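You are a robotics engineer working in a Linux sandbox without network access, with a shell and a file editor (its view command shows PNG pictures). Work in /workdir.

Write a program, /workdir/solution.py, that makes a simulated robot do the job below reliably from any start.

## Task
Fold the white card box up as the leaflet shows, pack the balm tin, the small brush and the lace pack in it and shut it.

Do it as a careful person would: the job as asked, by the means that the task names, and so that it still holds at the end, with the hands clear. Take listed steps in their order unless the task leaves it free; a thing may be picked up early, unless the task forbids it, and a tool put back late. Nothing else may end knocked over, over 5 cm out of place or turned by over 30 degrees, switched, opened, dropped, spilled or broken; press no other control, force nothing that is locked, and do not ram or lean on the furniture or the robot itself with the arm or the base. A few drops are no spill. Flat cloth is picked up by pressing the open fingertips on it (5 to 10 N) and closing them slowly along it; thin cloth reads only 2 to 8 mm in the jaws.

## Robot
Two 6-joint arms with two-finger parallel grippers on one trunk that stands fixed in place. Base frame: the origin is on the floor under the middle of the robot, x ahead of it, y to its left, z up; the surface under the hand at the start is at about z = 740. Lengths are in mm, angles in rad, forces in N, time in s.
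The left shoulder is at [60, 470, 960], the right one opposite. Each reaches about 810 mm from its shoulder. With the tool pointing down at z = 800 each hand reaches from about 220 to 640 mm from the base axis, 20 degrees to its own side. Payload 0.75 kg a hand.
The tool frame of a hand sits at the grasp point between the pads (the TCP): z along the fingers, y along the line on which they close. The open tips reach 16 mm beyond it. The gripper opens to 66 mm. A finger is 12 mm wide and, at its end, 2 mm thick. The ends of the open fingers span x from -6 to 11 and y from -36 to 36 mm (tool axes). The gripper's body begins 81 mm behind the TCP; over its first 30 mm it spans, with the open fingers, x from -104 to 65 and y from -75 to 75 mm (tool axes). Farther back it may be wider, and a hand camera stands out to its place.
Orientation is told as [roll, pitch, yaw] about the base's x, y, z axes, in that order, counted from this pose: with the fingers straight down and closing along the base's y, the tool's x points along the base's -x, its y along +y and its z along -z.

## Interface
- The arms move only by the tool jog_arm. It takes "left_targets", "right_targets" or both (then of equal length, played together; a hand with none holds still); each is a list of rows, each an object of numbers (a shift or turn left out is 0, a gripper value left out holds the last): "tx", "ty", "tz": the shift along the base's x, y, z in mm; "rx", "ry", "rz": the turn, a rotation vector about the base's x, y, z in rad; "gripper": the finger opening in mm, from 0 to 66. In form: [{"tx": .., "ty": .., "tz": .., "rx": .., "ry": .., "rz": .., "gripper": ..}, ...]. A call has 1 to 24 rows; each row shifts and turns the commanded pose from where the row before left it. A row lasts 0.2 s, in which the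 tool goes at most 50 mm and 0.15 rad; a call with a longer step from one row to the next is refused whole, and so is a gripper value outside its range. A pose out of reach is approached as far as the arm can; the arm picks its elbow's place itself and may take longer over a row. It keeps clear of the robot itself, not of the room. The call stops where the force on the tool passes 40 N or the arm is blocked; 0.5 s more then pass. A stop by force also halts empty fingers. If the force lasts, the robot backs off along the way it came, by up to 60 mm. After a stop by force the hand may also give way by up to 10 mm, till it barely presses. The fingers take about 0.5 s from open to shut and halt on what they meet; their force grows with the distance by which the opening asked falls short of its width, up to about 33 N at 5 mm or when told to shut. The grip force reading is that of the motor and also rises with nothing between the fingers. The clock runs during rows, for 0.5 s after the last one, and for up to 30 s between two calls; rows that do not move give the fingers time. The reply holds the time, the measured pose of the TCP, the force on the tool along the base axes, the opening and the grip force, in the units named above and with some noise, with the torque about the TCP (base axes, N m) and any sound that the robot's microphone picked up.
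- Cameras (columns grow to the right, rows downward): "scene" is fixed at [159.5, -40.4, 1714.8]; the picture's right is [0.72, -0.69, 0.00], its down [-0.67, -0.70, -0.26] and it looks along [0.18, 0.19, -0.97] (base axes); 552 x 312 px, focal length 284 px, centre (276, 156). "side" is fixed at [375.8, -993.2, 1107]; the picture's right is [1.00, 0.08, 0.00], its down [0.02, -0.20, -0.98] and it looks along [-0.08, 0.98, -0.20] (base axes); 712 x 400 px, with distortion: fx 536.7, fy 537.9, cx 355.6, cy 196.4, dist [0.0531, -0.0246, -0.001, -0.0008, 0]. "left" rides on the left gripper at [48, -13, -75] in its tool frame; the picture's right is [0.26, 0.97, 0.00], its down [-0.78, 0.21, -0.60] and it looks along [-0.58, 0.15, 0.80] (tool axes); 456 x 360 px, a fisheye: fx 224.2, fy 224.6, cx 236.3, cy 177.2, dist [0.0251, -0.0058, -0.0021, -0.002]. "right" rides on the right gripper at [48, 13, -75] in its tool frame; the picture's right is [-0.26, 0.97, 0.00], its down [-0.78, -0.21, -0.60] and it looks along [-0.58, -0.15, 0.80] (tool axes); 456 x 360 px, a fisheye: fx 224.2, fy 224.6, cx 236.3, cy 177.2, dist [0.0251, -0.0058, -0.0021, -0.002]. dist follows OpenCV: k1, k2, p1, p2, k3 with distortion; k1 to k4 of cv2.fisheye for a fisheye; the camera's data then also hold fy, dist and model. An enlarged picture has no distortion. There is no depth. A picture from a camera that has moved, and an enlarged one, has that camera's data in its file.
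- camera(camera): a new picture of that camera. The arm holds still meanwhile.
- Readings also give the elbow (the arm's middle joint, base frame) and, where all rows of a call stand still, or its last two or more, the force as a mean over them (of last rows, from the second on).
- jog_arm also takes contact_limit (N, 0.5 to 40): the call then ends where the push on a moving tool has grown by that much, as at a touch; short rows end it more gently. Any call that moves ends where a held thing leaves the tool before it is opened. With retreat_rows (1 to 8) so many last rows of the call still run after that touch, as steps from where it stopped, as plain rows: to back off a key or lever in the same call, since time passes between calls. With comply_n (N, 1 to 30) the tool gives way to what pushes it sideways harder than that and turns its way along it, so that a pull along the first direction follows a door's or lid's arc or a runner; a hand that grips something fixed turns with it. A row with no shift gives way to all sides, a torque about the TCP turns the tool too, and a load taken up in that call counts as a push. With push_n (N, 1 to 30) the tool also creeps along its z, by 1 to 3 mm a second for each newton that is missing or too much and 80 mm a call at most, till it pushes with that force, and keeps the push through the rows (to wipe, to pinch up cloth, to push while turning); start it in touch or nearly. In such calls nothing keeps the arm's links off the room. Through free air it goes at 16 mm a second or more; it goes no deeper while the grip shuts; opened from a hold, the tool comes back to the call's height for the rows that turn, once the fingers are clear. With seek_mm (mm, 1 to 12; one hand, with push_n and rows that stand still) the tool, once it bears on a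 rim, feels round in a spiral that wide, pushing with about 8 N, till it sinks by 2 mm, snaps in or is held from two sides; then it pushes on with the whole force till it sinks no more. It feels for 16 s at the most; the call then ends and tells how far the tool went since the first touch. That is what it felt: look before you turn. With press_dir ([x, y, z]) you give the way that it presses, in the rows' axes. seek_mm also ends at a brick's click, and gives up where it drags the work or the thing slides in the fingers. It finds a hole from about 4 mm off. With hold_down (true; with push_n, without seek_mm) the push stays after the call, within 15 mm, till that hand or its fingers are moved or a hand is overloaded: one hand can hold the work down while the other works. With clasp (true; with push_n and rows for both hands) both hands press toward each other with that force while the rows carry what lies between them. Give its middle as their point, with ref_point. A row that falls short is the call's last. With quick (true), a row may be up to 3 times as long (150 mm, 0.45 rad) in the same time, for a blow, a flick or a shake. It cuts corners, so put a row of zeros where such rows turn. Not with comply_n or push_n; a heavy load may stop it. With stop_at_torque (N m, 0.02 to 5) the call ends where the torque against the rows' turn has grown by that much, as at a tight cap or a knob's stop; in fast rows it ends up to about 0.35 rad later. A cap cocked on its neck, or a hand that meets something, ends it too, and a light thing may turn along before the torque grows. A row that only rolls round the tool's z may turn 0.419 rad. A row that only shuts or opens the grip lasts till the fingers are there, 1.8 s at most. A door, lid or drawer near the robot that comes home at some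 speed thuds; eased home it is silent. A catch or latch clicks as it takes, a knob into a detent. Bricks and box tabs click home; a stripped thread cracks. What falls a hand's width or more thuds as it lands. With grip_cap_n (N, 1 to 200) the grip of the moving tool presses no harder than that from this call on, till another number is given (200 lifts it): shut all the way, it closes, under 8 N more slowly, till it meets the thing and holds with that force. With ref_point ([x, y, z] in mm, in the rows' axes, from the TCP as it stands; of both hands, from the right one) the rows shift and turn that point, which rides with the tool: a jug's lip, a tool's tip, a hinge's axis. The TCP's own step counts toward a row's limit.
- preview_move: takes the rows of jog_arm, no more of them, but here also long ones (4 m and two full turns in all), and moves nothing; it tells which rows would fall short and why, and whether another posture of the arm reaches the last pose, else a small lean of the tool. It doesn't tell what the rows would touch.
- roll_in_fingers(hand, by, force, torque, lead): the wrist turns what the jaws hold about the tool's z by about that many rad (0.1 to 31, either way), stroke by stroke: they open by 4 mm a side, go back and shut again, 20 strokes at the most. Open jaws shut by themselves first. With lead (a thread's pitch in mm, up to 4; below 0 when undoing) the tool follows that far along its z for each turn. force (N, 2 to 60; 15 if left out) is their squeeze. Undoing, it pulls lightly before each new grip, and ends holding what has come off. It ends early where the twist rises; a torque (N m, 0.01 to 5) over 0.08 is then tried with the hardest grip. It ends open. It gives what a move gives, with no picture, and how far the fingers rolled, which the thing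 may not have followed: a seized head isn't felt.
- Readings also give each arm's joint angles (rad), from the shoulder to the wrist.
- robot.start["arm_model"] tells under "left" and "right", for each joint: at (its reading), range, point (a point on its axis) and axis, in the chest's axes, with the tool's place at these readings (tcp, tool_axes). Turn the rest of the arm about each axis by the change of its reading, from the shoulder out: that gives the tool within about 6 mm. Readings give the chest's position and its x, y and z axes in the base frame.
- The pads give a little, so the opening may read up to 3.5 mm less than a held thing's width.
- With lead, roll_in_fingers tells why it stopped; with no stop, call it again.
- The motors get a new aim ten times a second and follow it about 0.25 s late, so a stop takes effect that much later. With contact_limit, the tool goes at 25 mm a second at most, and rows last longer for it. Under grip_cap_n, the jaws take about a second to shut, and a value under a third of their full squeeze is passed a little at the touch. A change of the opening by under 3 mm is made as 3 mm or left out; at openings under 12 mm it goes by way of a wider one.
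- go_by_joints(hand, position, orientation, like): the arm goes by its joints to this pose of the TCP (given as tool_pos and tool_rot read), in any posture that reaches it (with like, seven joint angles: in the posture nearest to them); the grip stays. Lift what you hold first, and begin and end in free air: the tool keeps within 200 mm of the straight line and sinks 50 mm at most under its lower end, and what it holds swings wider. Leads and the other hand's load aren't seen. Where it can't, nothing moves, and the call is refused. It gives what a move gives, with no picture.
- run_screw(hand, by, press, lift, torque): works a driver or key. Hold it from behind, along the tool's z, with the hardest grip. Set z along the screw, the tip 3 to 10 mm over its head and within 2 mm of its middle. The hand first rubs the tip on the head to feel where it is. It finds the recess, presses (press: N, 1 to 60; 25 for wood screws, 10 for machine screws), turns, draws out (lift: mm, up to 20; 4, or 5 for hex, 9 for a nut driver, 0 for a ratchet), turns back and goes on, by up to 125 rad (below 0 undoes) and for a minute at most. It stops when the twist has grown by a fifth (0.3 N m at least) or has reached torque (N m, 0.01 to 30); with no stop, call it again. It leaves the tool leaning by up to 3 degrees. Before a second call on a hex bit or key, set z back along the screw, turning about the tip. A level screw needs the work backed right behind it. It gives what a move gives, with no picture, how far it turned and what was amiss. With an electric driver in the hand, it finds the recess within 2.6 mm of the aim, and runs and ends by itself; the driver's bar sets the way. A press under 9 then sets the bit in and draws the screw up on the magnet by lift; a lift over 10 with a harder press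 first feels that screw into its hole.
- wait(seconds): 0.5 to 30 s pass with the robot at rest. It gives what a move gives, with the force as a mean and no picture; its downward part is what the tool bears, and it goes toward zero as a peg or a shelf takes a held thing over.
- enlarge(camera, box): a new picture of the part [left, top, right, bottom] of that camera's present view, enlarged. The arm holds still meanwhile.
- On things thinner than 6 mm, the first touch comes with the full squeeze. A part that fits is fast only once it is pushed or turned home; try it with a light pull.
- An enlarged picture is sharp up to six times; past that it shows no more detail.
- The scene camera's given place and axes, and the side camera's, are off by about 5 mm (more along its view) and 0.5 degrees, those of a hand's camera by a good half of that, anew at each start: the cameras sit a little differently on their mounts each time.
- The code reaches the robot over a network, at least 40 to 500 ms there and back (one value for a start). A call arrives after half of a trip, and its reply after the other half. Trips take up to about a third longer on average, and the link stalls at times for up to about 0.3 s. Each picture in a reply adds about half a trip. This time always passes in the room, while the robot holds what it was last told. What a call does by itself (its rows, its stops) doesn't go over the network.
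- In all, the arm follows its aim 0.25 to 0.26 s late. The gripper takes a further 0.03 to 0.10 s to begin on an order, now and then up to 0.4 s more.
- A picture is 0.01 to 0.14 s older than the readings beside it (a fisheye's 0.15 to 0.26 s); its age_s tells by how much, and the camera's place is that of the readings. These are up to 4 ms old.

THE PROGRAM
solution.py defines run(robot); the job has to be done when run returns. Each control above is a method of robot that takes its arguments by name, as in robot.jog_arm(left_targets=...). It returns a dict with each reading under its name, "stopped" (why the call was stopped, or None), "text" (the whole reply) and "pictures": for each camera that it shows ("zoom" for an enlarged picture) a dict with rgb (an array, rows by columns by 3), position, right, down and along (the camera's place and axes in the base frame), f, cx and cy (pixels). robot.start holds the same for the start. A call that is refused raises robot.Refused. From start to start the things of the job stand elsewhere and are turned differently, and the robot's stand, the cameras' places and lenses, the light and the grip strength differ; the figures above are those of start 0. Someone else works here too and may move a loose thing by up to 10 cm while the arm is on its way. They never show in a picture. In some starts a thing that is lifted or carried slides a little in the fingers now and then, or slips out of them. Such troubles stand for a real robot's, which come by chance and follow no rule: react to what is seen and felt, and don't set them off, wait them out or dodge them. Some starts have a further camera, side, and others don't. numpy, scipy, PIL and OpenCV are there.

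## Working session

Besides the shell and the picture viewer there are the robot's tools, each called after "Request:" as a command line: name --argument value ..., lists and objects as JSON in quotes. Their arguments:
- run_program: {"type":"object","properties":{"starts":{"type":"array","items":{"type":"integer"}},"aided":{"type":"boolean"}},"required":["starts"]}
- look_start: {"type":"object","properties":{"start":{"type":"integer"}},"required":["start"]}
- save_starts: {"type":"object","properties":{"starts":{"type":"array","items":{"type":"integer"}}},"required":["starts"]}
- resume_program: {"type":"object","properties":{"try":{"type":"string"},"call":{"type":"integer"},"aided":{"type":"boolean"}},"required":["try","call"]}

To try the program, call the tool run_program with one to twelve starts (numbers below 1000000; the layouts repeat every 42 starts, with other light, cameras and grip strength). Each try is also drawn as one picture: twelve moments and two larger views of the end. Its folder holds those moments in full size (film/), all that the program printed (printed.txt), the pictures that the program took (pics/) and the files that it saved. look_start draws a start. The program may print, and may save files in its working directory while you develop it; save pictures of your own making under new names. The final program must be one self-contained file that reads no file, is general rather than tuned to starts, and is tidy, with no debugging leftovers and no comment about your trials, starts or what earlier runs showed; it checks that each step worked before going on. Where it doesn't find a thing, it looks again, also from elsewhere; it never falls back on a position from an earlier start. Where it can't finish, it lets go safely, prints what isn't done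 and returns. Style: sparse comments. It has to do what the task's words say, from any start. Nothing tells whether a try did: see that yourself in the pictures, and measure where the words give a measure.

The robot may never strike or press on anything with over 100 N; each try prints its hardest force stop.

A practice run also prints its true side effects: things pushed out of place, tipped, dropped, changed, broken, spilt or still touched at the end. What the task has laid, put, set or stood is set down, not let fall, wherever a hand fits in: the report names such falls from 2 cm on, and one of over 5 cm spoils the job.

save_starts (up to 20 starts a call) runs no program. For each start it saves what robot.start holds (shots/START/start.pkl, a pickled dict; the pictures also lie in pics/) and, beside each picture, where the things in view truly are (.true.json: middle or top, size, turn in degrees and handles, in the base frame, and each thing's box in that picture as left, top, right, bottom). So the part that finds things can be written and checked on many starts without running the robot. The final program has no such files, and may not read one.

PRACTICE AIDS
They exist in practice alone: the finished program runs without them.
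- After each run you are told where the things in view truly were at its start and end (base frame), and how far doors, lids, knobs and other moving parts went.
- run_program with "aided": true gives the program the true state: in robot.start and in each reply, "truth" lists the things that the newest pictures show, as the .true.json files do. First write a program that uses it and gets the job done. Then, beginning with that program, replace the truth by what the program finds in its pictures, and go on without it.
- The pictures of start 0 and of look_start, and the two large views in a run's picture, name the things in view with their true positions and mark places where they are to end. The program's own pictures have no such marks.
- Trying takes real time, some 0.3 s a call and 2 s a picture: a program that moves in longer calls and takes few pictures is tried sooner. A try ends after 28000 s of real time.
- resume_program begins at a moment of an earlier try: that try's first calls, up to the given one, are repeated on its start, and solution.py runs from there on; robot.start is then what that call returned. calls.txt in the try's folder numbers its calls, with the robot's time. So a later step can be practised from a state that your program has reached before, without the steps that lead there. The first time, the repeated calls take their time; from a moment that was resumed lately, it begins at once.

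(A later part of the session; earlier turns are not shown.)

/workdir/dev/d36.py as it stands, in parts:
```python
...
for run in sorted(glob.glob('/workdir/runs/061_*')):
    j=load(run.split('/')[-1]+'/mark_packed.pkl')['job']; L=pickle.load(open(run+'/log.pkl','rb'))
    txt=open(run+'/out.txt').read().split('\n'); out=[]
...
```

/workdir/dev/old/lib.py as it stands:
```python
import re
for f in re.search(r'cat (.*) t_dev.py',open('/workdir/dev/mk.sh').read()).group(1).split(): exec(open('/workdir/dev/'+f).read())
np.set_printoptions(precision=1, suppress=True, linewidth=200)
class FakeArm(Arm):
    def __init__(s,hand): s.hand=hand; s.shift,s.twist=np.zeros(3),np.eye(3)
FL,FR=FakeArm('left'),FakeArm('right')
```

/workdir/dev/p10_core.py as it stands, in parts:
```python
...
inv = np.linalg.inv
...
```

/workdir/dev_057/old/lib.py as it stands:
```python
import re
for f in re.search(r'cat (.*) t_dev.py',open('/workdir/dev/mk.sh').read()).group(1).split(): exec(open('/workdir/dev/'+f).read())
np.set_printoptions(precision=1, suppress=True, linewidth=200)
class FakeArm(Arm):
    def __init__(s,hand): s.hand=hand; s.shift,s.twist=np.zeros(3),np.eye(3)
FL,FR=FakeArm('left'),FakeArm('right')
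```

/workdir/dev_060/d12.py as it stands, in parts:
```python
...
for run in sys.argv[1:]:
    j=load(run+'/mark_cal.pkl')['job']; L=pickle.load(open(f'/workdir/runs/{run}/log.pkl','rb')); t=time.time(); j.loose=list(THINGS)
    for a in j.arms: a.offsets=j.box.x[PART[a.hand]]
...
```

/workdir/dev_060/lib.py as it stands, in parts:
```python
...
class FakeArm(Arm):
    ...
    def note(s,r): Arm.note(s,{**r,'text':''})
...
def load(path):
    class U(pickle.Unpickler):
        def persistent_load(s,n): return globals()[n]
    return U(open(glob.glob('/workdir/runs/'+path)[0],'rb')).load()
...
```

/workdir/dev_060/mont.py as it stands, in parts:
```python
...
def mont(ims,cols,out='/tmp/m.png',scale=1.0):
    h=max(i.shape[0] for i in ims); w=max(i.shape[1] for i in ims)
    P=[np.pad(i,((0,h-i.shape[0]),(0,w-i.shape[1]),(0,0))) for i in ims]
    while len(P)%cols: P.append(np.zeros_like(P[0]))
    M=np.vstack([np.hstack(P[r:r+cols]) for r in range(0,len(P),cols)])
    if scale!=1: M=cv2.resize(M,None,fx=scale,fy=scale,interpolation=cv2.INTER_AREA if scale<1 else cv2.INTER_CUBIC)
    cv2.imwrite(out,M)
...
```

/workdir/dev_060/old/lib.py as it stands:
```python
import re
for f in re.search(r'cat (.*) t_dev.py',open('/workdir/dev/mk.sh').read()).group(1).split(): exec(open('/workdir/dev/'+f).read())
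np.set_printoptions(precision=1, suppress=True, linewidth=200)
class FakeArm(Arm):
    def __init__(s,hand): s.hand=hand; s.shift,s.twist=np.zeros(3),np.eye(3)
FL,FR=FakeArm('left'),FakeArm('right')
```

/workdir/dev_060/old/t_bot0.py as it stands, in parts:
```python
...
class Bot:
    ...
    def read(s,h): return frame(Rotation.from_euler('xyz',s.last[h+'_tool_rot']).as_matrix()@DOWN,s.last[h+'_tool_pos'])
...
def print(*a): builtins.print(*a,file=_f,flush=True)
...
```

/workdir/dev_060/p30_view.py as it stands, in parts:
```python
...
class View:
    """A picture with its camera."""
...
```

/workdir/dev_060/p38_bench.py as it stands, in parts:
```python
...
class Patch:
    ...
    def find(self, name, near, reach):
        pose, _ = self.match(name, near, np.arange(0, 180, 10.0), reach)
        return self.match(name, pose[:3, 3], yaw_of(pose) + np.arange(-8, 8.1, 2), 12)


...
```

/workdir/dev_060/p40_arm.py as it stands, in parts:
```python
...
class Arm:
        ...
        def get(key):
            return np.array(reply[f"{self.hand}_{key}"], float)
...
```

```bash
cd /workdir/dev; cat p74_lid.py
```

```text
AJAR = {"back": 25, "lid": 6, "flap": 62}
SHUT = {"back": (88, 1), "lid": (92, 3), "flap": (87, 2)}
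SPRUNG_OPEN = [{"back": (54, 10), "lid": lid, "flap": (60, 10)} for lid in ((50, 12), (18, 9))]
PART_SHUT = [{"back": (88, 1), "lid": (74, 5), "flap": (100, 6)}, {"back": (78, 6), "lid": (48, 6), "flap": (60, 10)}]
PUSHER = 55
WALL_GRIP = ((139.8, 0, 24), 0, 0)
WALL_ROLL = (((144.5, 0, 24), 0, 22), ((144.5, 0, 28), 14, 29), ((144.5, 0, 32), 30, 34), ((144.5, 0, 35), 46, 34))
WALL_BACKING = ((144.5, 0, 35), 46, 25)


def on_lid(back, lid, along):
    """A point on the lid's outer face, in the back crease's frame."""
    return on_panel(49.1, back) + on_panel(along, back + lid) + on_panel(HALF, back + lid - 90)


def on_flap(back, lid, flap, along, out=HALF):
    return (on_panel(49.1, back) + on_panel(133, back + lid) + on_panel(along, back + lid + flap)
            + on_panel(out, back + lid + flap - 90))


class Lid:
    """Stands the back wall and the lid up, and shuts the lid."""
    CREASE = planar(0, 71.5, -90, 0)

    def __init__(self, cell):
        self.cell = cell

    def local(self, move, at, lean, opening=0.0):
        """At is the fingertip nearer to the box's front; lean is toward the front."""
        return stance(self.CREASE, at, lean, move.pitch, move.flip, opening / 2)

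    def hand(self, move, *step):
        return self.cell.box.pose @ self.local(move, *step)

    def moves(self, arm, steps, opening):
        moves = [Move(arm, [], opening, (pitch / 14) ** 2, pitch=pitch, flip=flip) for pitch, flip in grid((0, -14, 14), (0, 1))]
        for move in moves:
            move.poses = np.array([self.local(move, *step) for step in steps])
        return moves

    def standing(self, angles):
        lifts = self.moves(self.cell.left, ((on_flap(0, 0, 60, 18), -30), (on_flap(45, 0, 45, 18), 0), (on_flap(85, 0, 22, 18), 17)), 20)
        ways = together(lifts, pins(self.cell.right, (0, 25), (15, 0, -15), {**angles, "back": 85, "flap": 22}))
        for move in lifts:
            move.poses = np.r_[move.poses, [self.local(move, on_flap(21, 0, 130, 18), 61)]]
        return ways

    def shutting(self):
        pushes = ((on_lid(28, 13, 116), -50, PUSHER), (on_lid(87, 26, 56), -48, PUSHER), (on_lid(90, 90, 45), -28, PUSHER))
        tucks = self.moves(self.cell.right, (WALL_BACKING, ((185, 0, 66), 46), ((125, 0, 80), 46), ((115, 0, 52), 30)), 15)
        ways = together(self.moves(self.cell.left, pushes, PUSHER), tucks)
        for move in tucks:
            move.poses = np.r_[move.poses, [self.local(move, *WALL_GRIP)]]
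        return ways

    def stand(self, rounds=4):
        box = self.cell.box
        for attempt in range(rounds):
            self.cell.ready_for([self.standing(box.angles)], [self.shutting()], 2)
            self.draw_up()
            self.cell.overlook()
            say(now(), "stood", *("%.0f" % box.angles[n] for n in AJAR), changes())
            if on_lid(box.angles["back"], box.angles["lid"], 133)[2] > 45 and (box.angles["flap"] > 48 or attempt > 1):
                return
        raise Stuck("the lid doesn't come up")

    def draw_up(self):
        """Takes the flap between the pads, and with it draws the lid and the back wall up; then curls the flap."""
        cell, box = self.cell, self.cell.box
        move, pin = cell.choose(self.standing(box.angles))
        arm = move.arm
        cell.park(arm)
        cell.pin(pin)
        cell.hover(arm, self.local(move, (-205, 0, 110 + 1.5 * box.angles["back"]), -10), 44)
        cell.holding(pin)
        first, lid, flap = (box.angles[name] for name in ("back", "lid", "flap"))
        slope = np.clip(first + lid + flap, 60, 105)

        def holding(back, upright, along=18.0):
            return self.hand(move, on_flap(back, lid, upright - back - lid, along, 0), upright - 90)
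        aside = frame(p=box.pose[:3, 1] * (slope - first - lid - flap) / 3)
        arm.go(aside @ holding(first, slope, 65), 44, 4)
        arm.go(aside @ holding(first, slope, 20), within=2.5, tries=3)
        arm.play([holding(first, slope)] * 2, [20, 6])
        arm.grip(0, 30)
        trace("under", arm)
        for steps in np.array_split(np.linspace((first, slope), (85, 107), 19)[1:], 6):
            arm.play([holding(*step) for step in steps])
            trace("lifted", arm)
        held = arm.width > 0.8
        arm.play([holding(*step) for step in np.linspace((80, 105), (32, 88), 9)])
        cell.unpin(pin)
        cell.park(pin.arm)
        trace("lowered", arm)
        for steps in np.array_split(np.linspace((32, 88), (21 - lid, 151), 13)[1:], 3):
            arm.play([holding(*step) for step in steps])
        trace("curled", arm)
        arm.play([holding(*step) for step in np.linspace((21 - lid, 151), (29, 96), 9)[1:]])
        arm.play([holding(29, 96)] * 2 + [holding(29, 96, 75)], [44] * 3)
        box.moved(8, 3)
        for name, spread in (("back", 4), ("lid", 8), ("flap", 9)):
            box.expect(name, AJAR[name], spread if held else 15)

    def pushing(self, move, back, lid, along=45, opening=PUSHER):
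        return self.hand(move, on_lid(back, lid, along), np.interp(back + lid, (110, 150, 180), (-50, -42, -28)), opening)

    def push_along(self, push, path):
        """Path rows are the back wall's and the lid's angle, the fingertip's place along the lid, and the opening."""
        legs = np.linspace(path[:-1], path[1:], 4, axis=1)[:, 1:]
        free = all(push.arm.play([self.pushing(push, *step) for step in leg], leg[:, 3], step=14) for leg in legs)
        if free:
            push.arm.go(self.pushing(push, *path[-1]), within=2, tries=2)
        return free and gap(push.arm.pose, self.pushing(push, *path[-1]))[0] < 14

    def push_paths(self):
        """The pusher's way till the lid leans a little forward, and from there on till it is half shut."""
        back, lid = self.cell.box.angles["back"], self.cell.box.angles["lid"]
        if back + lid < 85:
            rising = np.maximum([(62, 16, 100), (78, 20, 74), (88, 25, 50)], (back, min(lid, 25), 0))
            rising = [(*row, PUSHER) for row in [(back, lid, 116), *rising]]
        else:
            rising = [(back, lid, 28, 22), (np.clip(113 - lid, back, 88), lid, 20, 22)]
        if lid < 28:
            over = [(89, 38, 45, PUSHER), (89, 47, 45, PUSHER), (89, 55, 45, PUSHER)]
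        else:
            over = [(88, lid + 3, 16, 22), (89, max(lid + 5, 55), 45, PUSHER)]
        return np.array(rising), np.array(rising[-1:] + over)

    def roll_off_wall(self, pin):
        """From the grip on the front wall to a lean, with the outer fingertip at the wall all the while."""
        arm = pin.arm
        arm.grip(18)
        for stop in WALL_ROLL:
            arm.play([self.hand(pin, *stop)], [stop[2]], step=10)
        arm.go(self.hand(pin, *WALL_ROLL[-1]), within=2, tries=3)
        trace("rolled", arm)
        arm.go(self.hand(pin, *WALL_BACKING), WALL_BACKING[2], 2, 2)
        if arm.loaded():
            arm.grip(WALL_ROLL[-1][2])

    def raise_lid(self, push, pin):
        """Pushes the lid up and over. The other hand grips the front wall, then leans away and only backs it."""
        cell, box, arm = self.cell, self.cell.box, pin.arm
        cell.park(push.arm)
        cell.hover(arm, self.local(pin, (150, 0, 130), 10), 50)
        (rising, over), out, backing = self.push_paths(), box.pose[:3, 1], self.hand(pin, *WALL_BACKING)
        gripping = self.down() < 18
        if gripping:
            arm.go(raised(self.hand(pin, *WALL_GRIP), 40), 30, 2, 3)
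            arm.go(self.hand(pin, *WALL_GRIP), within=2, tries=3)
            arm.grip(0, 30)
            if not 5 < arm.width < 16:
                arm.nudge(70 * EZ, 30)
                return False
        else:
            arm.go(backing @ frame(p=-35 * EZ), WALL_BACKING[2], 4, 2)
            arm.go(backing)
        trace("pinned", arm)
        start = self.pushing(push, *rising[0])
        push.arm.travel(frame(p=60 * out + 30 * EZ) @ start, rising[0, 3], cell.headroom() + 20)
        push.arm.go(frame(p=22 * out) @ start, within=3)
        free = self.push_along(push, rising)
        trace("upright", push.arm)
        if gripping:
            self.roll_off_wall(pin)
        trace("backed", arm)
        free = free and self.push_along(push, over)
        trace("pushed", push.arm)
        for by, up in ((18, 18), (52, 28), (52, 90)):
            arm.play([frame(p=-by * out + up * EZ) @ backing])
        arm.grip(0)
        if arm.loaded():
            arm.grip(50)
            return False
        trace("unpinned", push.arm)
        return free

    def white_share(self, view, xs, ys):
        """How much of this grid, laid over the box's top, is card in a scene picture."""
        box = self.cell.box
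        uv = view.pixel(apply(inv(box.camera(view.pose, None)[0]) @ box.pose, grid(xs, ys, [51.0])))
        return np.mean(sample(whiteness(view), uv[None]) > 0.5)

    def tuck_flap(self, push, tuck, reach):
        """Turns the flap under and leads it in behind the front wall; False if it then stands out over the wall."""
        def tucking(lid, angle):
            return self.hand(tuck, on_flap(89, lid, angle, np.interp(angle, (70, 105), (reach, 25))), 46)
        push.arm.go(self.pushing(push, 89, 64), within=2, tries=2)
        tuck.arm.go(tucking(64, 12), within=3)
        tuck.arm.play([tucking(64, angle) for angle in (35, 55, 75, 95, 112)], step=5)
        tuck.arm.go(tucking(64, 112), within=2, tries=2)
        trace("tucked", tuck.arm)
        for lid in (69, 74, 78):
            tuck.arm.play([tucking(min(lid, 77), 108)], step=5)
            push.arm.go(self.pushing(push, 89, lid), tries=2)
            trace("entered", tuck.arm)
        tuck.arm.play([self.hand(tuck, (131, 0, 57), 46)])
        push.arm.go(self.pushing(push, 89, 84), tries=2)
        tuck.arm.play([raised(tuck.arm.pose @ frame(p=-back * EZ), up) for back, up in ((8, 3), (30, 8), (45, 35))], step=10)
        share = self.white_share(self.cell.scene(self.cell.box.pose[:3, 3], 420), np.arange(-60, 61, 4.0), [-88])
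        say(now(), "left, beyond %.2f Fz %.0f" % (share, push.arm.force[2]), changes())
        return share < 0.5

    def shut(self):
        push, tuck = self.cell.choose(self.shutting())
        if self.raise_lid(push, tuck) and any(self.tuck_flap(push, tuck, reach) for reach in (28, 34)) and push.arm.force[2] < 16:
            self.seat(tuck)
        push.arm.play([push.arm.pose @ frame(p=-by * EZ) for by in (10, 70)], step=14)
        tuck.arm.nudge(60 * EZ)
        trace("off", tuck.arm)

    def seat(self, move):
        top = self.hand(move, (115, 0, 50), 30)
        move.arm.play([raised(top, 45)], [0])
        for up in (32, 20, 10, 3, 0, 0):
            if move.arm.force[2] < 11:
                move.arm.play([raised(top, up)], step=6)
        trace("seated", move.arm)

    def covered(self, above):
        """Whether a scene picture shows a shut box's outline, all white within."""
        box = self.cell.box
        state, cov = box.x.copy(), box.cov.copy()
        for far in (18, 40):
            box.moved(far, far / 3)
            if box.decide(above, None, SHUT) and self.white_share(above, np.arange(-74, 75, 4.0), np.arange(-52, 61, 4.0)) > 0.94:
                return True
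            box.x[:], box.cov = state, cov.copy()
        return False

    def angle_seen(self):
        """How far the lid is down, as seen from above and from the side."""
        cell, box = self.cell, self.cell.box
        cell.park(*cell.arms)
        above = cell.scene(box.pose[:3, 3], 500)
        if not self.covered(above):
            box.moved(40, 13)
            if not box.decide(above, None, *SPRUNG_OPEN):
                cell.overlook()
            return min(self.down(), 60)
        views = [Move(arm, [stance(planar(0, -10, heading, 0), (0, 75, 115), lean)], 66, abs(lean) / 20)
                 for arm in cell.arms for heading, lean in grid((90, -90), (-20, 0, 20))]
        view, = cell.choose(alone(views))
        view.arm.travel(box.pose @ view.poses[0], 66, TABLE + 200, 8)
        return self.down() if box.decide(view.arm.picture(), view.arm, SHUT, *PART_SHUT) else 70

    def down(self):
        return self.cell.box.angles["back"] + self.cell.box.angles["lid"] - 90

    def close(self, rounds=4):
        cell, down = self.cell, 0
        for _ in range(rounds):
            cell.ready_for([self.shutting()], enough=3)
            if down < 65:
                self.shut()
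            else:
                _, move = cell.choose(self.shutting())
                cell.park(move.arm.other)
                move.arm.travel(self.hand(move, (115, 0, 125), 30), 0, cell.headroom())
                self.seat(move)
                move.arm.nudge(60 * EZ)
            down = self.angle_seen()
            say(now(), "lid seen %.0f ?%.1f" % (down, cell.box.doubt("lid")), changes())
            if down > 83:
                cell.park(*cell.arms)
                share = self.white_share(cell.scene(cell.box.pose[:3, 3], 420), np.arange(-70, 71, 4.0), (-86, -94))
                say(now(), "front strip %.2f" % share)
                if share > 0.8:
                    raise Stuck("the front wall has come open")
                return
        raise Stuck("the lid doesn't stay shut")
```

```bash
cd /workdir/dev; cat lg.py ov.py lib.py f.sh; ls /workdir/runs | tail -30; sh f.sh 061_start26 | tail -50
```

```text
# lg run hand i0 i1: readings per call
exec(open('lib.py').read())
L=pickle.load(open(glob.glob('/workdir/runs/'+sys.argv[1])[0]+'/log.pkl','rb')); h=sys.argv[2]
for i in range(int(sys.argv[3]),int(sys.argv[4])+1):
    n,r=L[i]; k=r['kw']
    if h+'_tool_pos' not in r: print(i,n,k.get('camera','')); continue
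    rows=k.get(h+'_targets'); 
    if rows is None and n=='jog_arm': continue
    a=FakeArm(h); a.note(r); z=a.read[:3,2]
    d=np.sum([[x.get(c,0) for c in ('tx','ty','tz')] for x in rows or [{}]],0)
    print(i,len(rows or []),d.round(0),'g',[x['gripper'] for x in rows or [] if 'gripper' in x][-1:],'->',(a.pose[:3,3]-(0,0,740)).round(0),'tilt %.0f'%np.degrees(np.arccos(-z[2])),'w%.1f g%.0f'%(a.width,a.squeeze),a.force.round(0),(r['stopped'] or '')[26:60])
# ov.py run cols scale idx...: pictures with the fitted outline
exec(open('lib.py').read())
L=pickle.load(open(glob.glob('/workdir/runs/'+sys.argv[1]+'*')[0]+'/log.pkl','rb')); ims=[]
for i in sys.argv[4:]:
    r=L[int(i)][1]; v=View(list(r['pictures'].values())[0])
    if 'fit' in r:
        tr=Tracker(); tr.x[:]=r['fit'][1]; a=r['fit'][2]; arm=None
        if a: arm=FakeArm(a[0],tr.x[PART[a[0]]]); arm.joints,arm.lens,arm.mount=a[1:]
        im=overlay(tr,v,arm)
    else: im=np.ascontiguousarray(np.clip(v.rgb[:,:,::-1]*(220/np.percentile(v.rgb,98)),0,255).astype(np.uint8))
    im=cv2.resize(im,(456,int(456*im.shape[0]/im.shape[1])),interpolation=cv2.INTER_AREA); cv2.putText(im,'#'+i,(3,22),0,0.8,(0,255,255),2); ims.append(im)
mont(ims,int(sys.argv[2]),scale=float(sys.argv[3]))
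import glob,pickle,sys,time,json,os
os.makedirs('/tmp/w',exist_ok=True); sys.path.insert(0,'/workdir/dev'); os.chdir('/tmp/w')
for f in sorted(glob.glob('/workdir/dev/p[0-9]*.py'))+['/workdir/dev/t_dev.py','/workdir/dev/t_draw.py']: exec(compile(open(f).read(),f,'exec'))
from mont import mont
say=print; Tracker.update=_update
class FakeArm(Arm):
    def __init__(s,hand,offsets=np.zeros(6)): s.hand=hand; s.clicks=0; s.offsets=offsets
    def note(s,r): Arm.note(s,{**r,'text':''})
FL,FR=FakeArm('left'),FakeArm('right')
def truth(s):
    T={}
    for f in glob.glob(f'/workdir/shots/{s}/pics/*.true.json'):
        for t in json.load(open(f))['things']: T[t['name']]=t
    return T
def load(path):
    class U(pickle.Unpickler):
        def persistent_load(s,n): return globals()[n]
    return U(open(glob.glob('/workdir/runs/'+path)[0],'rb')).load()
def fmt(T): return '(%.0f %.0f %.0f)'%(*T[:2,3],yaw_of(T))
# f.sh run from to
grep -v -E "look [lrs] ok|held thing" /workdir/runs/$1/out.txt | sed -n "/${2:-.}/,/${3:-ZZZ}/p" | cut -c1-${4:-160}
057_start4
057_start5
057_start6
057_start7
058_start11
059_start11
060_start11
060_start14
060_start16
060_start17
060_start2
060_start20
060_start22
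060_start30
060_start35
060_start39
060_start5
060_start6
061_start15
061_start18
061_start19
061_start23
061_start24
061_start25
061_start26
061_start27
061_start29
061_start30
061_start31
061_start32
#1376 ear fearL 2 est 91 true 90 12.0 0.0 sideL=79 fearL=90 | 371 -20 741 1 0
MARK fearL 1377
#1383 look r BAD 0/158 err 7 -13 -0
#1395 ear bearL 0 est -7 true -6 -0.0 1.0  | 368 -6 741 2 0
#1409 ear bearL 1 est 51 true 49 -0.0 1.0 sideL=84 bearL=49 | 369 -5 741 2 0
#1423 ear bearL 2 est 88 true 87 -0.0 1.0 sideL=80 bearL=87 | 369 -5 742 2 0
MARK bearL 1424
#1444 ear bearR 0 est -0 true -0 -12.0 1.0  | 370 -3 742 1 0
#1457 ear bearR 1 est 50 true 48 -12.0 1.0 sideR=73 bearR=48 | 371 -3 742 2 0
#1471 ear bearR 2 est 91 true 90 -12.0 1.0 sideR=77 bearR=90 | 371 -2 742 1 0
MARK bearR 1472
MARK ears 1481
#1504 look r BAD 60/103 err -3 10 -0
#1504 front est -0 56  | 374 -11 741 2 0
#1518 front est 43 25 front=43 inner=25 | 375 -13 741 2 0
#1553 squeezed [ 58.7 -66.1  29. ] w13.9 g12 Fz15 | front=90 top=39 inner=124 sideR=87 sideL=87 | 378 -13 741 1 0
#1577 TEXT ['heard: click, click']
MARK front 1591
#1635 curled [  1.  226.4  73.1] w1.9 g33 Fz3 | top=82 inner=97 back=24 lid=12 flap=126 sideR=89 sideL=89 | 376 1 756 0 11
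#1640 stood 25 13 62 lid=10 flap=66 | 371 -4 741 0 0
MARK stood 1640
#1643 small brush cost 2.7
#1692 look s BAD 52/522 err 30 13 12 bearR 81/89?2
#1693 small brush [  8.4 -15.6  11.5] -167.0
#1696 lace pack cost 1.4
#1734 lace pack [-29.7  24.4  10.5] 181.0
#1737 balm tin cost 1.7
#1773 balm tin [45.   9.6 21.5] -148.0
#1776 shift (342 -9 -12) (320 75 0) 9.5
#1789 small brush cost 10.3
#1797 spot small r q0.29 344 7 98 err 29 -31 87
#1801 spot small s q0.30 348 -4 0 err 33 -42 -11
#1811 STOP 1 (left hand): the force on the tool 
#1813 STOP 1 (left hand): the force on the tool 
#1861 LOST small brush
#1866 small brush [-12.3  -5.4  11.5] -174.0
MARK packed 1869
#1873 look r BAD 15/87 err 3 31 -1 top 79/93?1 inner 109/86?1 fearR 63/90?1 bearR 103/89?2 bearL 14/86?2
#1883 pinned [ -0.3 -68.1  22.5] w8.4 g33 Fz8 | top=93 inner=88 | 317 25 741 3 0
#1893 upright [ 1.3 72.2 74.8] w54.6 g0 Fz1 | back=90 lid=23 bearL=90 | 317 25 742 3 0
#1902 rolled [ -1.3 -60.8  50.3] w34.1 g0 Fz2 | top=91 lid=26 | 319 28 741 3 0
#1905 backed [  1.2 -63.   44.9] w25.1 g0 Fz2 |  | 319 28 741 3 0
#1910 pushed [ 1.3 56.7 57.2] w54.6 g1 Fz4 | lid=52 | 320 26 741 3 0
#1915 unpinned [ 1.2 56.2 57.1] w54.9 g2 Fz4 |  | 319 25 741 3 0
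#1922 tucked [  0.4 -48.6  83.6] w0.0 g26 Fz1 | lid=59 flap=118 | 319 25 741 3 0
#1936 left, beyond 0.00 Fz 4 back=88 lid=85 flap=93 | 319 23 741 3 0
#1950 look s BAD 174/436 err 2 3 -0 top 79/90?1 inner 108/89?1 back 54/88?10 lid 18/94?9 flap 60/86?10 fearR 83/90?1 bearL 14/89?2
#1954 lid seen 90 ?1.1 lid=94 flap=86 | 318 22 741 3 0
#1957 front strip 0.00
END front=89 top=90 inner=89 back=88 lid=94 flap=86 sideR=90 fearR=90 bearR=90 wingR=88 sideL=90 fearL=90 bearL=89 wingL=93 | 318 22 741 3 0 [-30.9  41.7  10.5]
```

```bash
cd /workdir/dev; cat > d40.py <<'E'
exec(open('/workdir/dev/lib.py').read())
L=pickle.load(open(glob.glob('/workdir/runs/'+sys.argv[1])[0]+'/log.pkl','rb'))
for i in range(int(sys.argv[2]),int(sys.argv[3])+1):
    n,r=L[i]; k=r['kw']
    h='left' if 'left_targets' in k or k.get('camera')=='left' else 'right' if 'right_targets' in k or k.get('camera')=='right' else None
    tb=r['true']['tb']
    if h is None or h+'_tool_pos' not in r: print(i,n,k.get('camera',''),np.round(tb)); continue
    rows=k.get(h+'_targets')
    a=FakeArm(h); a.note(r); z=a.read[:3,2]
    d=np.sum([[x.get(c,0) for c in ('tx','ty','tz')] for x in rows or [{}]],0)
    T=inv(r['true']['pose'])@a.pose
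    print(i,h[0],len(rows or []),d.round(0),'g',[round(x['gripper']) for x in rows or [] if 'gripper' in x][-1:],'->',T[:3,3].round(0),'z',T[:3,2].round(2)*10,'w%.1f g%.0f'%(a.width,a.squeeze),a.force.round(0),(r['stopped'] or '')[26:60],np.round(tb) if r['pictures'] else '')
E
python3 d40.py 061_start26 1643 1693
```

```text
1643 enlarge scene [371.  -4. 741.   0.   0.]
1644 r 24 [ 294.  338. -180.] g [66] -> [ 192. -134.  178.] z [ 3.   2.5 -9.2] w66.0 g0 [-9. -6. -1.]  
1645 r 1 [13. 15. -8.] g [66] -> [ 207. -118.  171.] z [ 3.1  2.7 -9.1] w66.0 g0 [-11.  -7.  -2.]  
1646 r 3 [   1.    6. -101.] g [66] -> [ 208. -111.   76.] z [ 3.4  3.  -8.9] w66.0 g0 [2. 1. 3.]  
1647 wait  [371.  -4. 741.   0.   0.]
1648 camera right [371.  -4. 741.   0.   0.]
1649 r 2 [  7.   2. -49.] g [56] -> [ 210. -111.   20.] z [ 3.3  2.9 -9. ] w56.1 g0 [-9. -6.  2.]  
1650 r 1 [6. 1. 6.] g [56] -> [ 217. -110.   26.] z [ 3.6  2.8 -8.9] w56.1 g0 [-10.  -7.   2.]  
1651 r 1 [ -1.   1. -19.] g [] -> [ 216. -108.    9.] z [ 3.5  2.9 -8.9] w56.1 g0 [-5. -3.  3.]  
1652 r 1 [-0. -0. -1.] g [] -> [ 216. -108.    9.] z [ 3.5  2.9 -8.9] w56.1 g0 [-5. -3.  3.]  
1653 r 1 [-0. -1. -1.] g [] -> [ 217. -107.    9.] z [ 3.5  2.9 -8.9] w56.1 g0 [ 0. -1.  3.]  
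1654 r 1 [-1. -1. -1.] g [] -> [ 217. -107.    8.] z [ 3.6  3.  -8.9] w56.1 g0 [2. 2. 4.]  
1655 r 1 [-1. -1. -1.] g [] -> [ 216. -108.    6.] z [ 3.5  3.  -8.9] w56.1 g0 [2. 2. 1.]  
1656 r 1 [-0. -1. -2.] g [] -> [ 216. -108.    6.] z [ 3.6  3.  -8.9] w56.1 g0 [-0. -0.  3.]  
1657 r 1 [-0. -1. -1.] g [] -> [ 216. -108.    4.] z [ 3.5  3.  -8.9] w56.1 g0 [-2. -1.  2.]  
1658 r 1 [ 0. -0. -2.] g [] -> [ 215. -108.    4.] z [ 3.5  2.9 -8.9] w56.1 g0 [-0.  0.  3.]  
1659 r 1 [ 0. -0. -1.] g [] -> [ 215. -109.    2.] z [ 3.5  2.9 -8.9] w56.1 g0 [2. 1. 3.]  
1660 r 1 [ 0. -0. -1.] g [] -> [ 215. -109.    1.] z [ 3.5  2.9 -8.9] w56.1 g0 [-4. -3.  6.]  
1661 r 1 [ 0.  0. -1.] g [] -> [ 215. -109.    1.] z [ 3.5  2.9 -8.9] w56.1 g0 [-8. -6.  7.]  
1662 r 1 [0 0 0] g [0] -> [ 214. -107.   -1.] z [ 3.5  3.  -8.9] w31.6 g23 [-6. -3.  6.]  
1663 r 2 [ 1. -1. 65.] g [] -> [ 211. -113.   41.] z [ 3.3  2.8 -9. ] w31.6 g22 [ 3.  2. -5.]  
1664 r 1 [ 3.  5. 23.] g [] -> [ 215. -111.   62.] z [ 3.5  2.8 -8.9] w31.6 g22 [ 1.  1. -5.]  
1665 r 1 [-1.  3.  2.] g [] -> [ 215. -108.   64.] z [ 3.5  2.9 -8.9] w31.6 g22 [-0.  1. -4.]  
1666 r 24 [-98.  41.   5.] g [] -> [136. -61.  71.] z [ 2.   0.8 -9.8] w31.0 g22 [ 2.  1. -5.]  
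1667 r 24 [-114.   43.    0.] g [] -> [ 46. -24.  80.] z [ 4.9 -0.6 -8.7] w31.0 g21 [ 5. 12. -3.]  
1668 r 5 [-23.   7.   0.] g [] -> [ 22. -19.  81.] z [ 5.5 -0.3 -8.3] w31.0 g21 [ 4. 12. -5.]  
1669 r 1 [ -5.  -3. -10.] g [] -> [ 16. -23.  72.] z [ 5.2  0.  -8.6] w31.0 g22 [ 3. 11. -5.]  
1670 r 2 [  1.   0. -50.] g [] -> [ 17. -18.  37.] z [ 5.1  0.3 -8.6] w31.0 g22 [-1.  1.  3.]  
1671 r 1 [ -0.  -4. -15.] g [] -> [ 17. -24.  20.] z [ 5.1  0.  -8.6] w31.0 g21 [-2. -3.  3.]  
1672 r 1 [1. 2. 2.] g [] -> [ 17. -24.  20.] z [ 5.1  0.  -8.6] w31.0 g22 [-3. -9.  1.]  
1673 r 1 [ 0.  1. -2.] g [] -> [ 17. -23.  18.] z [ 5.1  0.  -8.6] w31.0 g21 [-3. -9.  2.]  
1674 r 1 [-0.  1. -1.] g [] -> [ 18. -23.  16.] z [ 5.1  0.  -8.6] w31.0 g21 [-3. -8.  2.]  
1675 r 1 [-0.  0. -2.] g [] -> [ 18. -23.  15.] z [ 5.1 -0.  -8.6] w31.0 g21 [-3. -8.  2.]  
1676 r 1 [-0.  1. -1.] g [] -> [ 18. -23.  13.] z [ 5.1 -0.  -8.6] w31.0 g21 [-3. -8.  2.]  
1677 r 1 [-0.  1. -1.] g [] -> [ 18. -22.  12.] z [ 5.1 -0.  -8.6] w31.0 g21 [-4. -7.  2.]  
1678 r 1 [-0.  0. -2.] g [] -> [ 18. -22.  11.] z [ 5.1 -0.  -8.6] w31.0 g22 [-3. -5.  3.]  
1679 r 1 [-0.  0. -1.] g [] -> [ 18. -22.  10.] z [ 5.1 -0.  -8.6] w31.0 g21 [-2. -8.  3.]  
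1680 r 1 [-0.  0. -1.] g [] -> [ 18. -22.  10.] z [ 5.1 -0.  -8.6] w31.0 g22 [-2. -4.  4.]  
1681 r 1 [-0.  0. -1.] g [] -> [ 18. -22.  10.] z [ 5.1 -0.  -8.6] w31.0 g21 [-3. -6.  5.]  
1682 r 1 [-0. -0. -1.] g [] -> [ 18. -21.  10.] z [ 5.1  0.  -8.6] w31.0 g22 [-2. -5.  4.]  
1683 r 1 [-1. -0. -1.] g [] -> [ 18. -21.  10.] z [ 5.1  0.  -8.6] w31.0 g21 [-1. -3.  6.]  
1684 r 1 [-1. -0. -1.] g [] -> [ 18. -20.  10.] z [ 5.1  0.  -8.6] w31.0 g22 [-2. -2.  6.]  
1685 r 1 [-1. -1. -1.] g [] -> [ 18. -20.  10.] z [ 5.2  0.  -8.6] w31.0 g22 [0. 2. 5.]  
1686 r 1 [-1. -1. -1.] g [] -> [ 18. -20.  10.] z [ 5.2  0.1 -8.5] w31.0 g21 [2. 4. 8.]  
1687 r 1 [0 0 0] g [39] -> [ 18. -17.  10.] z [ 5.2 -0.  -8.5] w39.1 g0 [-2. -5.  1.]  
1688 r 3 [-24.   4.  84.] g [] -> [  9. -20.   9.] z [ 5.1 -0.2 -8.6] w39.1 g0 [ 5.  9. -8.]  
1689 r 24 [ -37. -266.  298.] g [] -> [  20. -285.  318.] z [ 1.8 -2.1 -9.6] w39.1 g0 [5. 5. 2.]  
1690 r 12 [ -31. -182.   54.] g [] -> [  23. -467.  370.] z [ -0.5  -0.8 -10. ] w39.1 g0 [ 1.  0. -4.]  
1691 r 1 [ -2.  -7. -12.] g [] -> [  23. -474.  363.] z [ -0.2  -0.3 -10. ] w39.1 g0 [5. 0. 5.]  
1692 enlarge scene [340.  -8. 741. -12.   0.]
1693 enlarge scene [340.  -8. 741. -12.   0.]
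```

```bash
cd /workdir/dev; ls /workdir/runs/061_start26 | head -30; grep -n -E "^ *(1686|1687|1688|1689|1690)\b" /workdir/runs/061_start26/calls.txt | cut -c1-400; cat > d41.py <<'E'
exec(open('/workdir/dev/lib.py').read())
L=pickle.load(open('/workdir/runs/061_start26/log.pkl','rb'))
np.set_printoptions(precision=2,suppress=True)
for i in (1686,1687,1688,1689):
    n,r=L[i]; print(i,{k:v for k,v in r.items() if k not in('pictures','true','truth','kw') and not k.startswith('left')}); print([{k:round(v,2) for k,v in x.items()} for x in r['kw']['right_targets'][:3]])
E
python3 d41.py
```

```text
calls.txt
film
film.png
log.pkl
mark_bearL.pkl
mark_bearR.pkl
mark_cal.pkl
mark_ears.pkl
mark_fearL.pkl
mark_fearR.pkl
mark_flap.pkl
mark_front.pkl
mark_inner.pkl
mark_packed.pkl
mark_room.pkl
mark_sideL.pkl
mark_sideR.pkl
mark_stood.pkl
mark_wingL.pkl
mark_wingR.pkl
out.txt
pics
printed.txt
solution.py
1686:1686 2227.2 s jog_arm
1687:1687 2229.2 s jog_arm
1688:1688 2230.2 s jog_arm
1689:1689 2235.7 s jog_arm
1690:1690 2238.9 s jog_arm
1686 {'stopped': None, 't': 2227.2, 'right_tool_pos': [344.4, -26.0, 763.4], 'right_tool_rot': [0.147, 0.527, -3.067], 'right_ft_force': [1.8, 3.5, 7.9], 'right_wrist_torque': [-0.09, 0.06, -0.08], 'right_width': 31.0, 'right_grasp_force': 21.0, 'right_joint angles': [1.196, 0.836, 0.0, 1.391, -0.686, 0.942, -1.56], 'right_elbow': [155.9, -225.8, 1117.0], "right joints allow a turn about the tool's z of": [4.538, -1.396], 'chest position': [0.0, 0.0, 960.1], 'chest axes': [[1.0, 0.0, 0.0001], [0.0, 1.0, 0.0], [-0.0001, 0.0, 1.0]], 'stops so far': '4, the hardest at 40 N'}
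[{'tx': -0.61, 'ty': -0.81, 'tz': -0.8}]
1687 {'stopped': None, 't': 2229.2, 'right_tool_pos': [344.4, -26.0, 763.6], 'right_tool_rot': [0.148, 0.528, -3.066], 'right_ft_force': [-2.1, -4.8, 1.2], 'right_mean force': [-1.58, -4.88, 0.44], 'right_wrist_torque': [0.2, 0.02, 0.11], 'right_width': 39.1, 'right_grasp_force': 0.1, 'right_joint angles': [1.197, 0.836, 0.0, 1.389, -0.688, 0.944, -1.559], 'right_elbow': [155.9, -225.8, 1117.0], "right joints allow a turn about the tool's z of": [4.538, -1.396], 'chest position': [0.1, 0.0, 960.1], 'chest axes': [[1.0, 0.0, 0.0], [0.0, 1.0, 0.0], [0.0, 0.0, 1.0]], 'stops so far': '4, the hardest at 40 N'}
[{'gripper': 39.0}]
1688 {'stopped': None, 't': 2230.2, 'right_tool_pos': [334.5, -27.7, 763.2], 'right_tool_rot': [0.173, 0.51, -3.048], 'right_ft_force': [4.7, 9.4, -7.7], 'right_wrist_torque': [0.18, -0.08, 0.1], 'right_width': 39.1, 'right_grasp_force': 0.0, 'right_joint angles': [1.211, 0.833, 0.0, 1.396, -0.667, 0.963, -1.578], 'right_elbow': [152.0, -225.1, 1117.9], 'right hand out of reach, approached as far as the arm can': "row 1 (row 1: the arm would meet the robot's body; short by 6.0 mm and 0.0 rad)", "right joints allow a turn about the tool's z of": [0.0, -1.396], 'chest position': [0.1, 0.0, 960.1], 'chest axes': [[1.0, 0.0, 0.0], [0.0, 1.0, 0.0], [0.0, 0.0, 1.0]], 'stops so far': '4, the hardest at 40 N'}
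[{'tx': -12.02, 'ty': 2.07, 'tz': 21.79, 'rx': 0.0, 'ry': -0.0, 'rz': -0.0}, {'tx': -6.03, 'ty': 0.9, 'tz': 30.87, 'rx': -0.0, 'ry': -0.0, 'rz': -0.0}, {'tx': -6.03, 'ty': 0.9, 'tz': 30.87, 'rx': 0.0, 'ry': -0.0, 'rz': -0.0}]
1689 {'stopped': None, 't': 2235.7, 'right_tool_pos': [299.7, -284.6, 1074.4], 'right_tool_rot': [-0.213, 0.185, 1.185], 'right_ft_force': [4.6, 4.9, 2.3], 'right_wrist_torque': [0.12, -0.18, 0.08], 'right_width': 39.1, 'right_grasp_force': 0.2, 'right_joint angles': [0.831, -0.138, 0.0, 1.707, -0.265, 1.67, -0.387], 'right_elbow': [72.1, -457.1, 1264.9], "right joints allow a turn about the tool's z of": [3.316, -2.618], 'chest position': [0.1, 0.0, 960.1], 'chest axes': [[1.0, 0.0, 0.0], [0.0, 1.0, 0.0], [0.0, 0.0, 1.0]], 'stops so far': '4, the hardest at 40 N'}
[{'tx': -0.03, 'ty': -0.22, 'tz': 35.74, 'rx': -0.0, 'ry': -0.0, 'rz': -0.0}, {'tx': -0.04, 'ty': -0.23, 'tz': 35.73, 'rx': -0.0, 'ry': 0.0, 'rz': -0.0}, {'tx': -0.06, 'ty': -0.23, 'tz': 35.73, 'rx': -0.0, 'ry': 0.0, 'rz': -0.0}]
```

```bash
cd /workdir/dev; sed -i "s/np.round(tb) if r\['pictures'\] else ''/np.round(tb)/" d40.py; python3 d40.py 061_start26 1662 1672; python3 d40.py 061_start26 1686 1690
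```

```text
1662 r 1 [0 0 0] g [0] -> [ 214. -107.   -1.] z [ 3.5  3.  -8.9] w31.6 g23 [-6. -3.  6.]  [371.  -4. 741.   0.   0.]
1663 r 2 [ 1. -1. 65.] g [] -> [ 211. -113.   41.] z [ 3.3  2.8 -9. ] w31.6 g22 [ 3.  2. -5.]  [371.  -4. 741.   0.   0.]
1664 r 1 [ 3.  5. 23.] g [] -> [ 215. -111.   62.] z [ 3.5  2.8 -8.9] w31.6 g22 [ 1.  1. -5.]  [371.  -4. 741.   0.   0.]
1665 r 1 [-1.  3.  2.] g [] -> [ 215. -108.   64.] z [ 3.5  2.9 -8.9] w31.6 g22 [-0.  1. -4.]  [371.  -4. 741.   0.   0.]
1666 r 24 [-98.  41.   5.] g [] -> [136. -61.  71.] z [ 2.   0.8 -9.8] w31.0 g22 [ 2.  1. -5.]  [356.  -3. 741.  -6.   0.]
1667 r 24 [-114.   43.    0.] g [] -> [ 46. -24.  80.] z [ 4.9 -0.6 -8.7] w31.0 g21 [ 5. 12. -3.]  [342.  -4. 741. -13.   0.]
1668 r 5 [-23.   7.   0.] g [] -> [ 22. -19.  81.] z [ 5.5 -0.3 -8.3] w31.0 g21 [ 4. 12. -5.]  [342.  -4. 741. -13.   0.]
1669 r 1 [ -5.  -3. -10.] g [] -> [ 16. -23.  72.] z [ 5.2  0.  -8.6] w31.0 g22 [ 3. 11. -5.]  [342.  -4. 741. -13.   0.]
1670 r 2 [  1.   0. -50.] g [] -> [ 17. -18.  37.] z [ 5.1  0.3 -8.6] w31.0 g22 [-1.  1.  3.]  [342.  -4. 741. -13.   0.]
1671 r 1 [ -0.  -4. -15.] g [] -> [ 17. -24.  20.] z [ 5.1  0.  -8.6] w31.0 g21 [-2. -3.  3.]  [342.  -4. 741. -13.   0.]
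1672 r 1 [1. 2. 2.] g [] -> [ 17. -24.  20.] z [ 5.1  0.  -8.6] w31.0 g22 [-3. -9.  1.]  [342.  -4. 741. -13.   0.]
1686 r 1 [-1. -1. -1.] g [] -> [ 18. -20.  10.] z [ 5.2  0.1 -8.5] w31.0 g21 [2. 4. 8.]  [342.  -4. 741. -13.   0.]
1687 r 1 [0 0 0] g [39] -> [ 18. -17.  10.] z [ 5.2 -0.  -8.5] w39.1 g0 [-2. -5.  1.]  [341.  -7. 741. -12.   0.]
1688 r 3 [-24.   4.  84.] g [] -> [  9. -20.   9.] z [ 5.1 -0.2 -8.6] w39.1 g0 [ 5.  9. -8.]  [340.  -8. 741. -12.   0.]
1689 r 24 [ -37. -266.  298.] g [] -> [  20. -285.  318.] z [ 1.8 -2.1 -9.6] w39.1 g0 [5. 5. 2.]  [340.  -8. 741. -12.   0.]
1690 r 12 [ -31. -182.   54.] g [] -> [  23. -467.  370.] z [ -0.5  -0.8 -10. ] w39.1 g0 [ 1.  0. -4.]  [340.  -8. 741. -12.   0.]
```

```bash
cd /workdir/runs; grep -H " spot " 06[01]_*/out.txt 057_*/out.txt | sed 's/\/out.txt//' | cut -c1-90 | awk '{print}' | head -120; cat > /workdir/dev/d42.py <<'E'
import glob,pickle,collections
for d in sorted(glob.glob('/workdir/runs/06[01]_*')):
    L=pickle.load(open(d+'/log.pkl','rb')); out=[]
    for i,(n,r) in enumerate(L):
        for k,v in r.items():
            if 'out of reach' in k: out.append((i,k[0],v[v.find(':')+2:][:70]))
    print(d[-11:],len(out),out[:6])
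E
python3 /workdir/dev/d42.py | cut -c1-600
```

```text
060_start11:#1491 spot lace  r q0.27 540 -107 74 err -104 105 69
060_start11:#1494 spot lace  s q0.05 593 -79 90 err -51 133 85
060_start16:#2084 spot balm  s q0.19 580 -228 -8 err 70 -77 40
060_start17:#1824 spot balm  s q0.27 408 83 -8 err 22 42 87
060_start17:#1825 spot balm  s q0.29 325 46 -8 err -61 5 87
060_start17:#1826 spot balm  s q0.39 216 117 -8 err -170 76 87
060_start2:#165 spot balm  r q0.29 536 15 -8 err -15 -11 78
060_start2:#168 spot balm  s q0.18 538 6 -8 err -13 -20 78
060_start22:#1576 spot lace  s q0.36 346 10 0 err -5 -0 1
060_start22:#1577 spot lace  s q0.34 339 -37 -2 err -12 -47 -1
060_start22:#1578 spot lace  s q0.32 439 186 2 err 88 176 3
060_start22:#1582 spot lace  l q0.49 375 -13 102 err 24 -23 -77
060_start22:#1632 spot lace  s q0.36 345 9 0 err -5 1 2
060_start22:#1633 spot lace  s q0.33 335 -39 -2 err -15 -47 0
060_start22:#1634 spot lace  s q0.33 440 184 -2 err 90 176 0
060_start22:#1638 spot lace  l q0.48 370 -18 92 err 20 -26 -86
060_start6:#152 spot small l q0.43 641 519 118 err 20 -40 -5
061_start15:#1864 spot balm  s q0.31 430 12 -8 err -5 -3 39
061_start15:#1865 spot balm  s q0.30 370 31 -8 err -65 16 39
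061_start15:#1866 spot balm  s q0.29 274 -101 -8 err -161 -116 39
061_start25:#1804 spot balm  r q0.27 622 -348 -8 err -58 14 52
061_start25:#1808 spot balm  s q0.00 666 -260 -8 err -14 102 52
061_start26:#1797 spot small r q0.29 344 7 98 err 29 -31 87
061_start26:#1801 spot small s q0.30 348 -4 0 err 33 -42 -11
061_start29:#160 spot lace  r q0.38 454 -17 98 err 22 35 85
061_start29:#163 spot lace  s q0.45 460 -42 12 err 28 10 -1
061_start29:#1840 spot lace  s q0.45 344 27 2 err 1 5 2
061_start29:#1883 spot lace  s q0.42 344 26 2 err 1 4 2
061_start30:#1669 spot small s q0.06 516 -233 86 err 57 -109 83
061_start31:#1808 spot lace  s q0.28 338 65 174 err -27 22 0
061_start31:#1809 spot lace  s q0.32 354 -8 174 err -11 -51 0
061_start31:#1810 spot lace  s q0.32 459 202 172 err 94 159 -2
061_start31:#1875 spot lace  s q0.28 338 65 172 err -26 25 -1
061_start31:#1876 spot lace  s q0.32 365 -12 178 err 1 -52 5
061_start31:#1877 spot lace  s q0.32 354 212 174 err -10 172 1
061_start31:#1884 spot balm  s q0.29 471 -5 -8 err 31 -25 60
061_start31:#1885 spot balm  s q0.30 344 44 -8 err -96 24 60
061_start31:#1886 spot balm  s q0.34 749 -125 -8 err 309 -145 60
057_start13:#108 spot small r q0.20 427 -48 174 err 149 21 78
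057_start13:#111 spot small s q0.06 358 10 94 err 80 79 -2
057_start14:#1832 spot lace  s q0.30 299 -21 94 err 27 -24 -88
057_start14:#1833 spot lace  s q0.33 292 -48 0 err 20 -51 -2
057_start14:#1834 spot lace  s q0.32 233 178 90 err -39 175 88
057_start14:#1837 spot lace  l q0.32 389 -71 90 err 117 -74 88
057_start14:#1842 spot lace  r q0.54 269 8 0 err -3 5 -2
057_start14:#1892 spot lace  s q0.29 320 6 6 err 49 4 4
057_start14:#1893 spot lace  s q0.32 279 -48 0 err 8 -50 -2
057_start14:#1894 spot lace  s q0.32 389 -62 92 err 118 -64 -90
057_start14:#1897 spot lace  l q0.32 390 -73 90 err 119 -75 88
057_start14:#1902 spot lace  r q0.54 270 9 -2 err -1 7 -4
057_start4:#1680 spot balm  r q0.48 285 -227 -8 err 1 4 17
060_start11 0 []
060_start14 0 []
060_start16 0 []
060_start17 0 []
/060_start2 2 [(949, 'l', "the arm can't take that pose from this posture; short by 2.0 mm and 0."), (953, 'l', "the arm can't take that pose from this posture; short by 1.0 mm and 0.")]
060_start20 0 []
060_start22 0 []
060_start30 5 [(1784, 'r', 'the arm is stretched; short by 2.0 mm and 0.122 rad)'), (1785, 'r', 'the arm is stretched; short by 2.0 mm and 0.052 rad)'), (1817, 'r', 'the arm is stretched; short by 3.0 mm and 0.105 rad)'), (1866, 'r', 'the arm is stretched; short by 2.0 mm and 0.122 rad)'), (1867, 'r', 'the arm is stretched; short by 3.0 mm and 0.122 rad)')]
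060_start35 0 []
060_start39 0 []
/060_start5 0 []
/060_start6 2 [(898, 'l', "the arm can't take that pose from this posture; short by 3.0 mm and 0."), (918, 'l', "the arm can't take that pose from this posture; short by 3.0 mm and 0.")]
061_start15 0 []
061_start18 0 []
061_start19 0 []
061_start23 0 []
061_start24 0 []
061_start25 0 []
061_start26 1 [(1688, 'r', "the arm would meet the robot's body; short by 6.0 mm and 0.0 rad)")]
061_start27 0 []
061_start29 0 []
061_start30 4 [(842, 'l', "the arm can't take that pose from this posture; short by 2.0 mm and 0."), (845, 'l', "the arm can't take that pose from this posture; short by 3.0 mm and 0."), (846, 'l', "the arm can't take that pose from this posture; short by 11.0 mm and 0"), (873, 'l', "the arm can't take that pose from this posture; short by 1.0 mm and 0.")]
061_start31 0 []
061_start32 1 [(498, 'l', "the arm would meet the robot's body; short by 15.0 mm and 0.0 rad)")]
```

```bash
cd /workdir/dev; cat > d43.py <<'E'
exec(open('/workdir/dev/lib.py').read())
ims=[]
for run,i in (('060_start17',1824),('060_start22',1576),('061_start15',1864),('061_start31',1808),('061_start31',1884),('057_start14',1832),('061_start29',1840),('061_start26',1801),('061_start18',None)):
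    L=pickle.load(open(f'/workdir/runs/{run}/log.pkl','rb'))
    if i is None: i=load(run+'/mark_packed.pkl')['call']
    v=View(list(L[i][1]['pictures'].values())[0]); h,w=v.h,v.w
    im=np.ascontiguousarray(np.clip(v.rgb[:,:,::-1]*(230/np.percentile(v.rgb,98)),0,255).astype(np.uint8))[:,w//2-h*2//3:w//2+h*2//3]
    im=cv2.resize(im,(400,300)); cv2.putText(im,run[4:]+' %d'%i,(3,22),0,0.7,(0,255,255),2); ims.append(im); print(run,v.rgb.shape)
mont(ims,3,scale=1.0)
E
python3 d43.py
```

```text
060_start17 (312, 552, 3)
060_start22 (312, 552, 3)
061_start15 (312, 552, 3)
061_start31 (312, 552, 3)
061_start31 (312, 552, 3)
057_start14 (312, 552, 3)
061_start29 (312, 552, 3)
061_start26 (312, 552, 3)
061_start18 (312, 552, 3)
```

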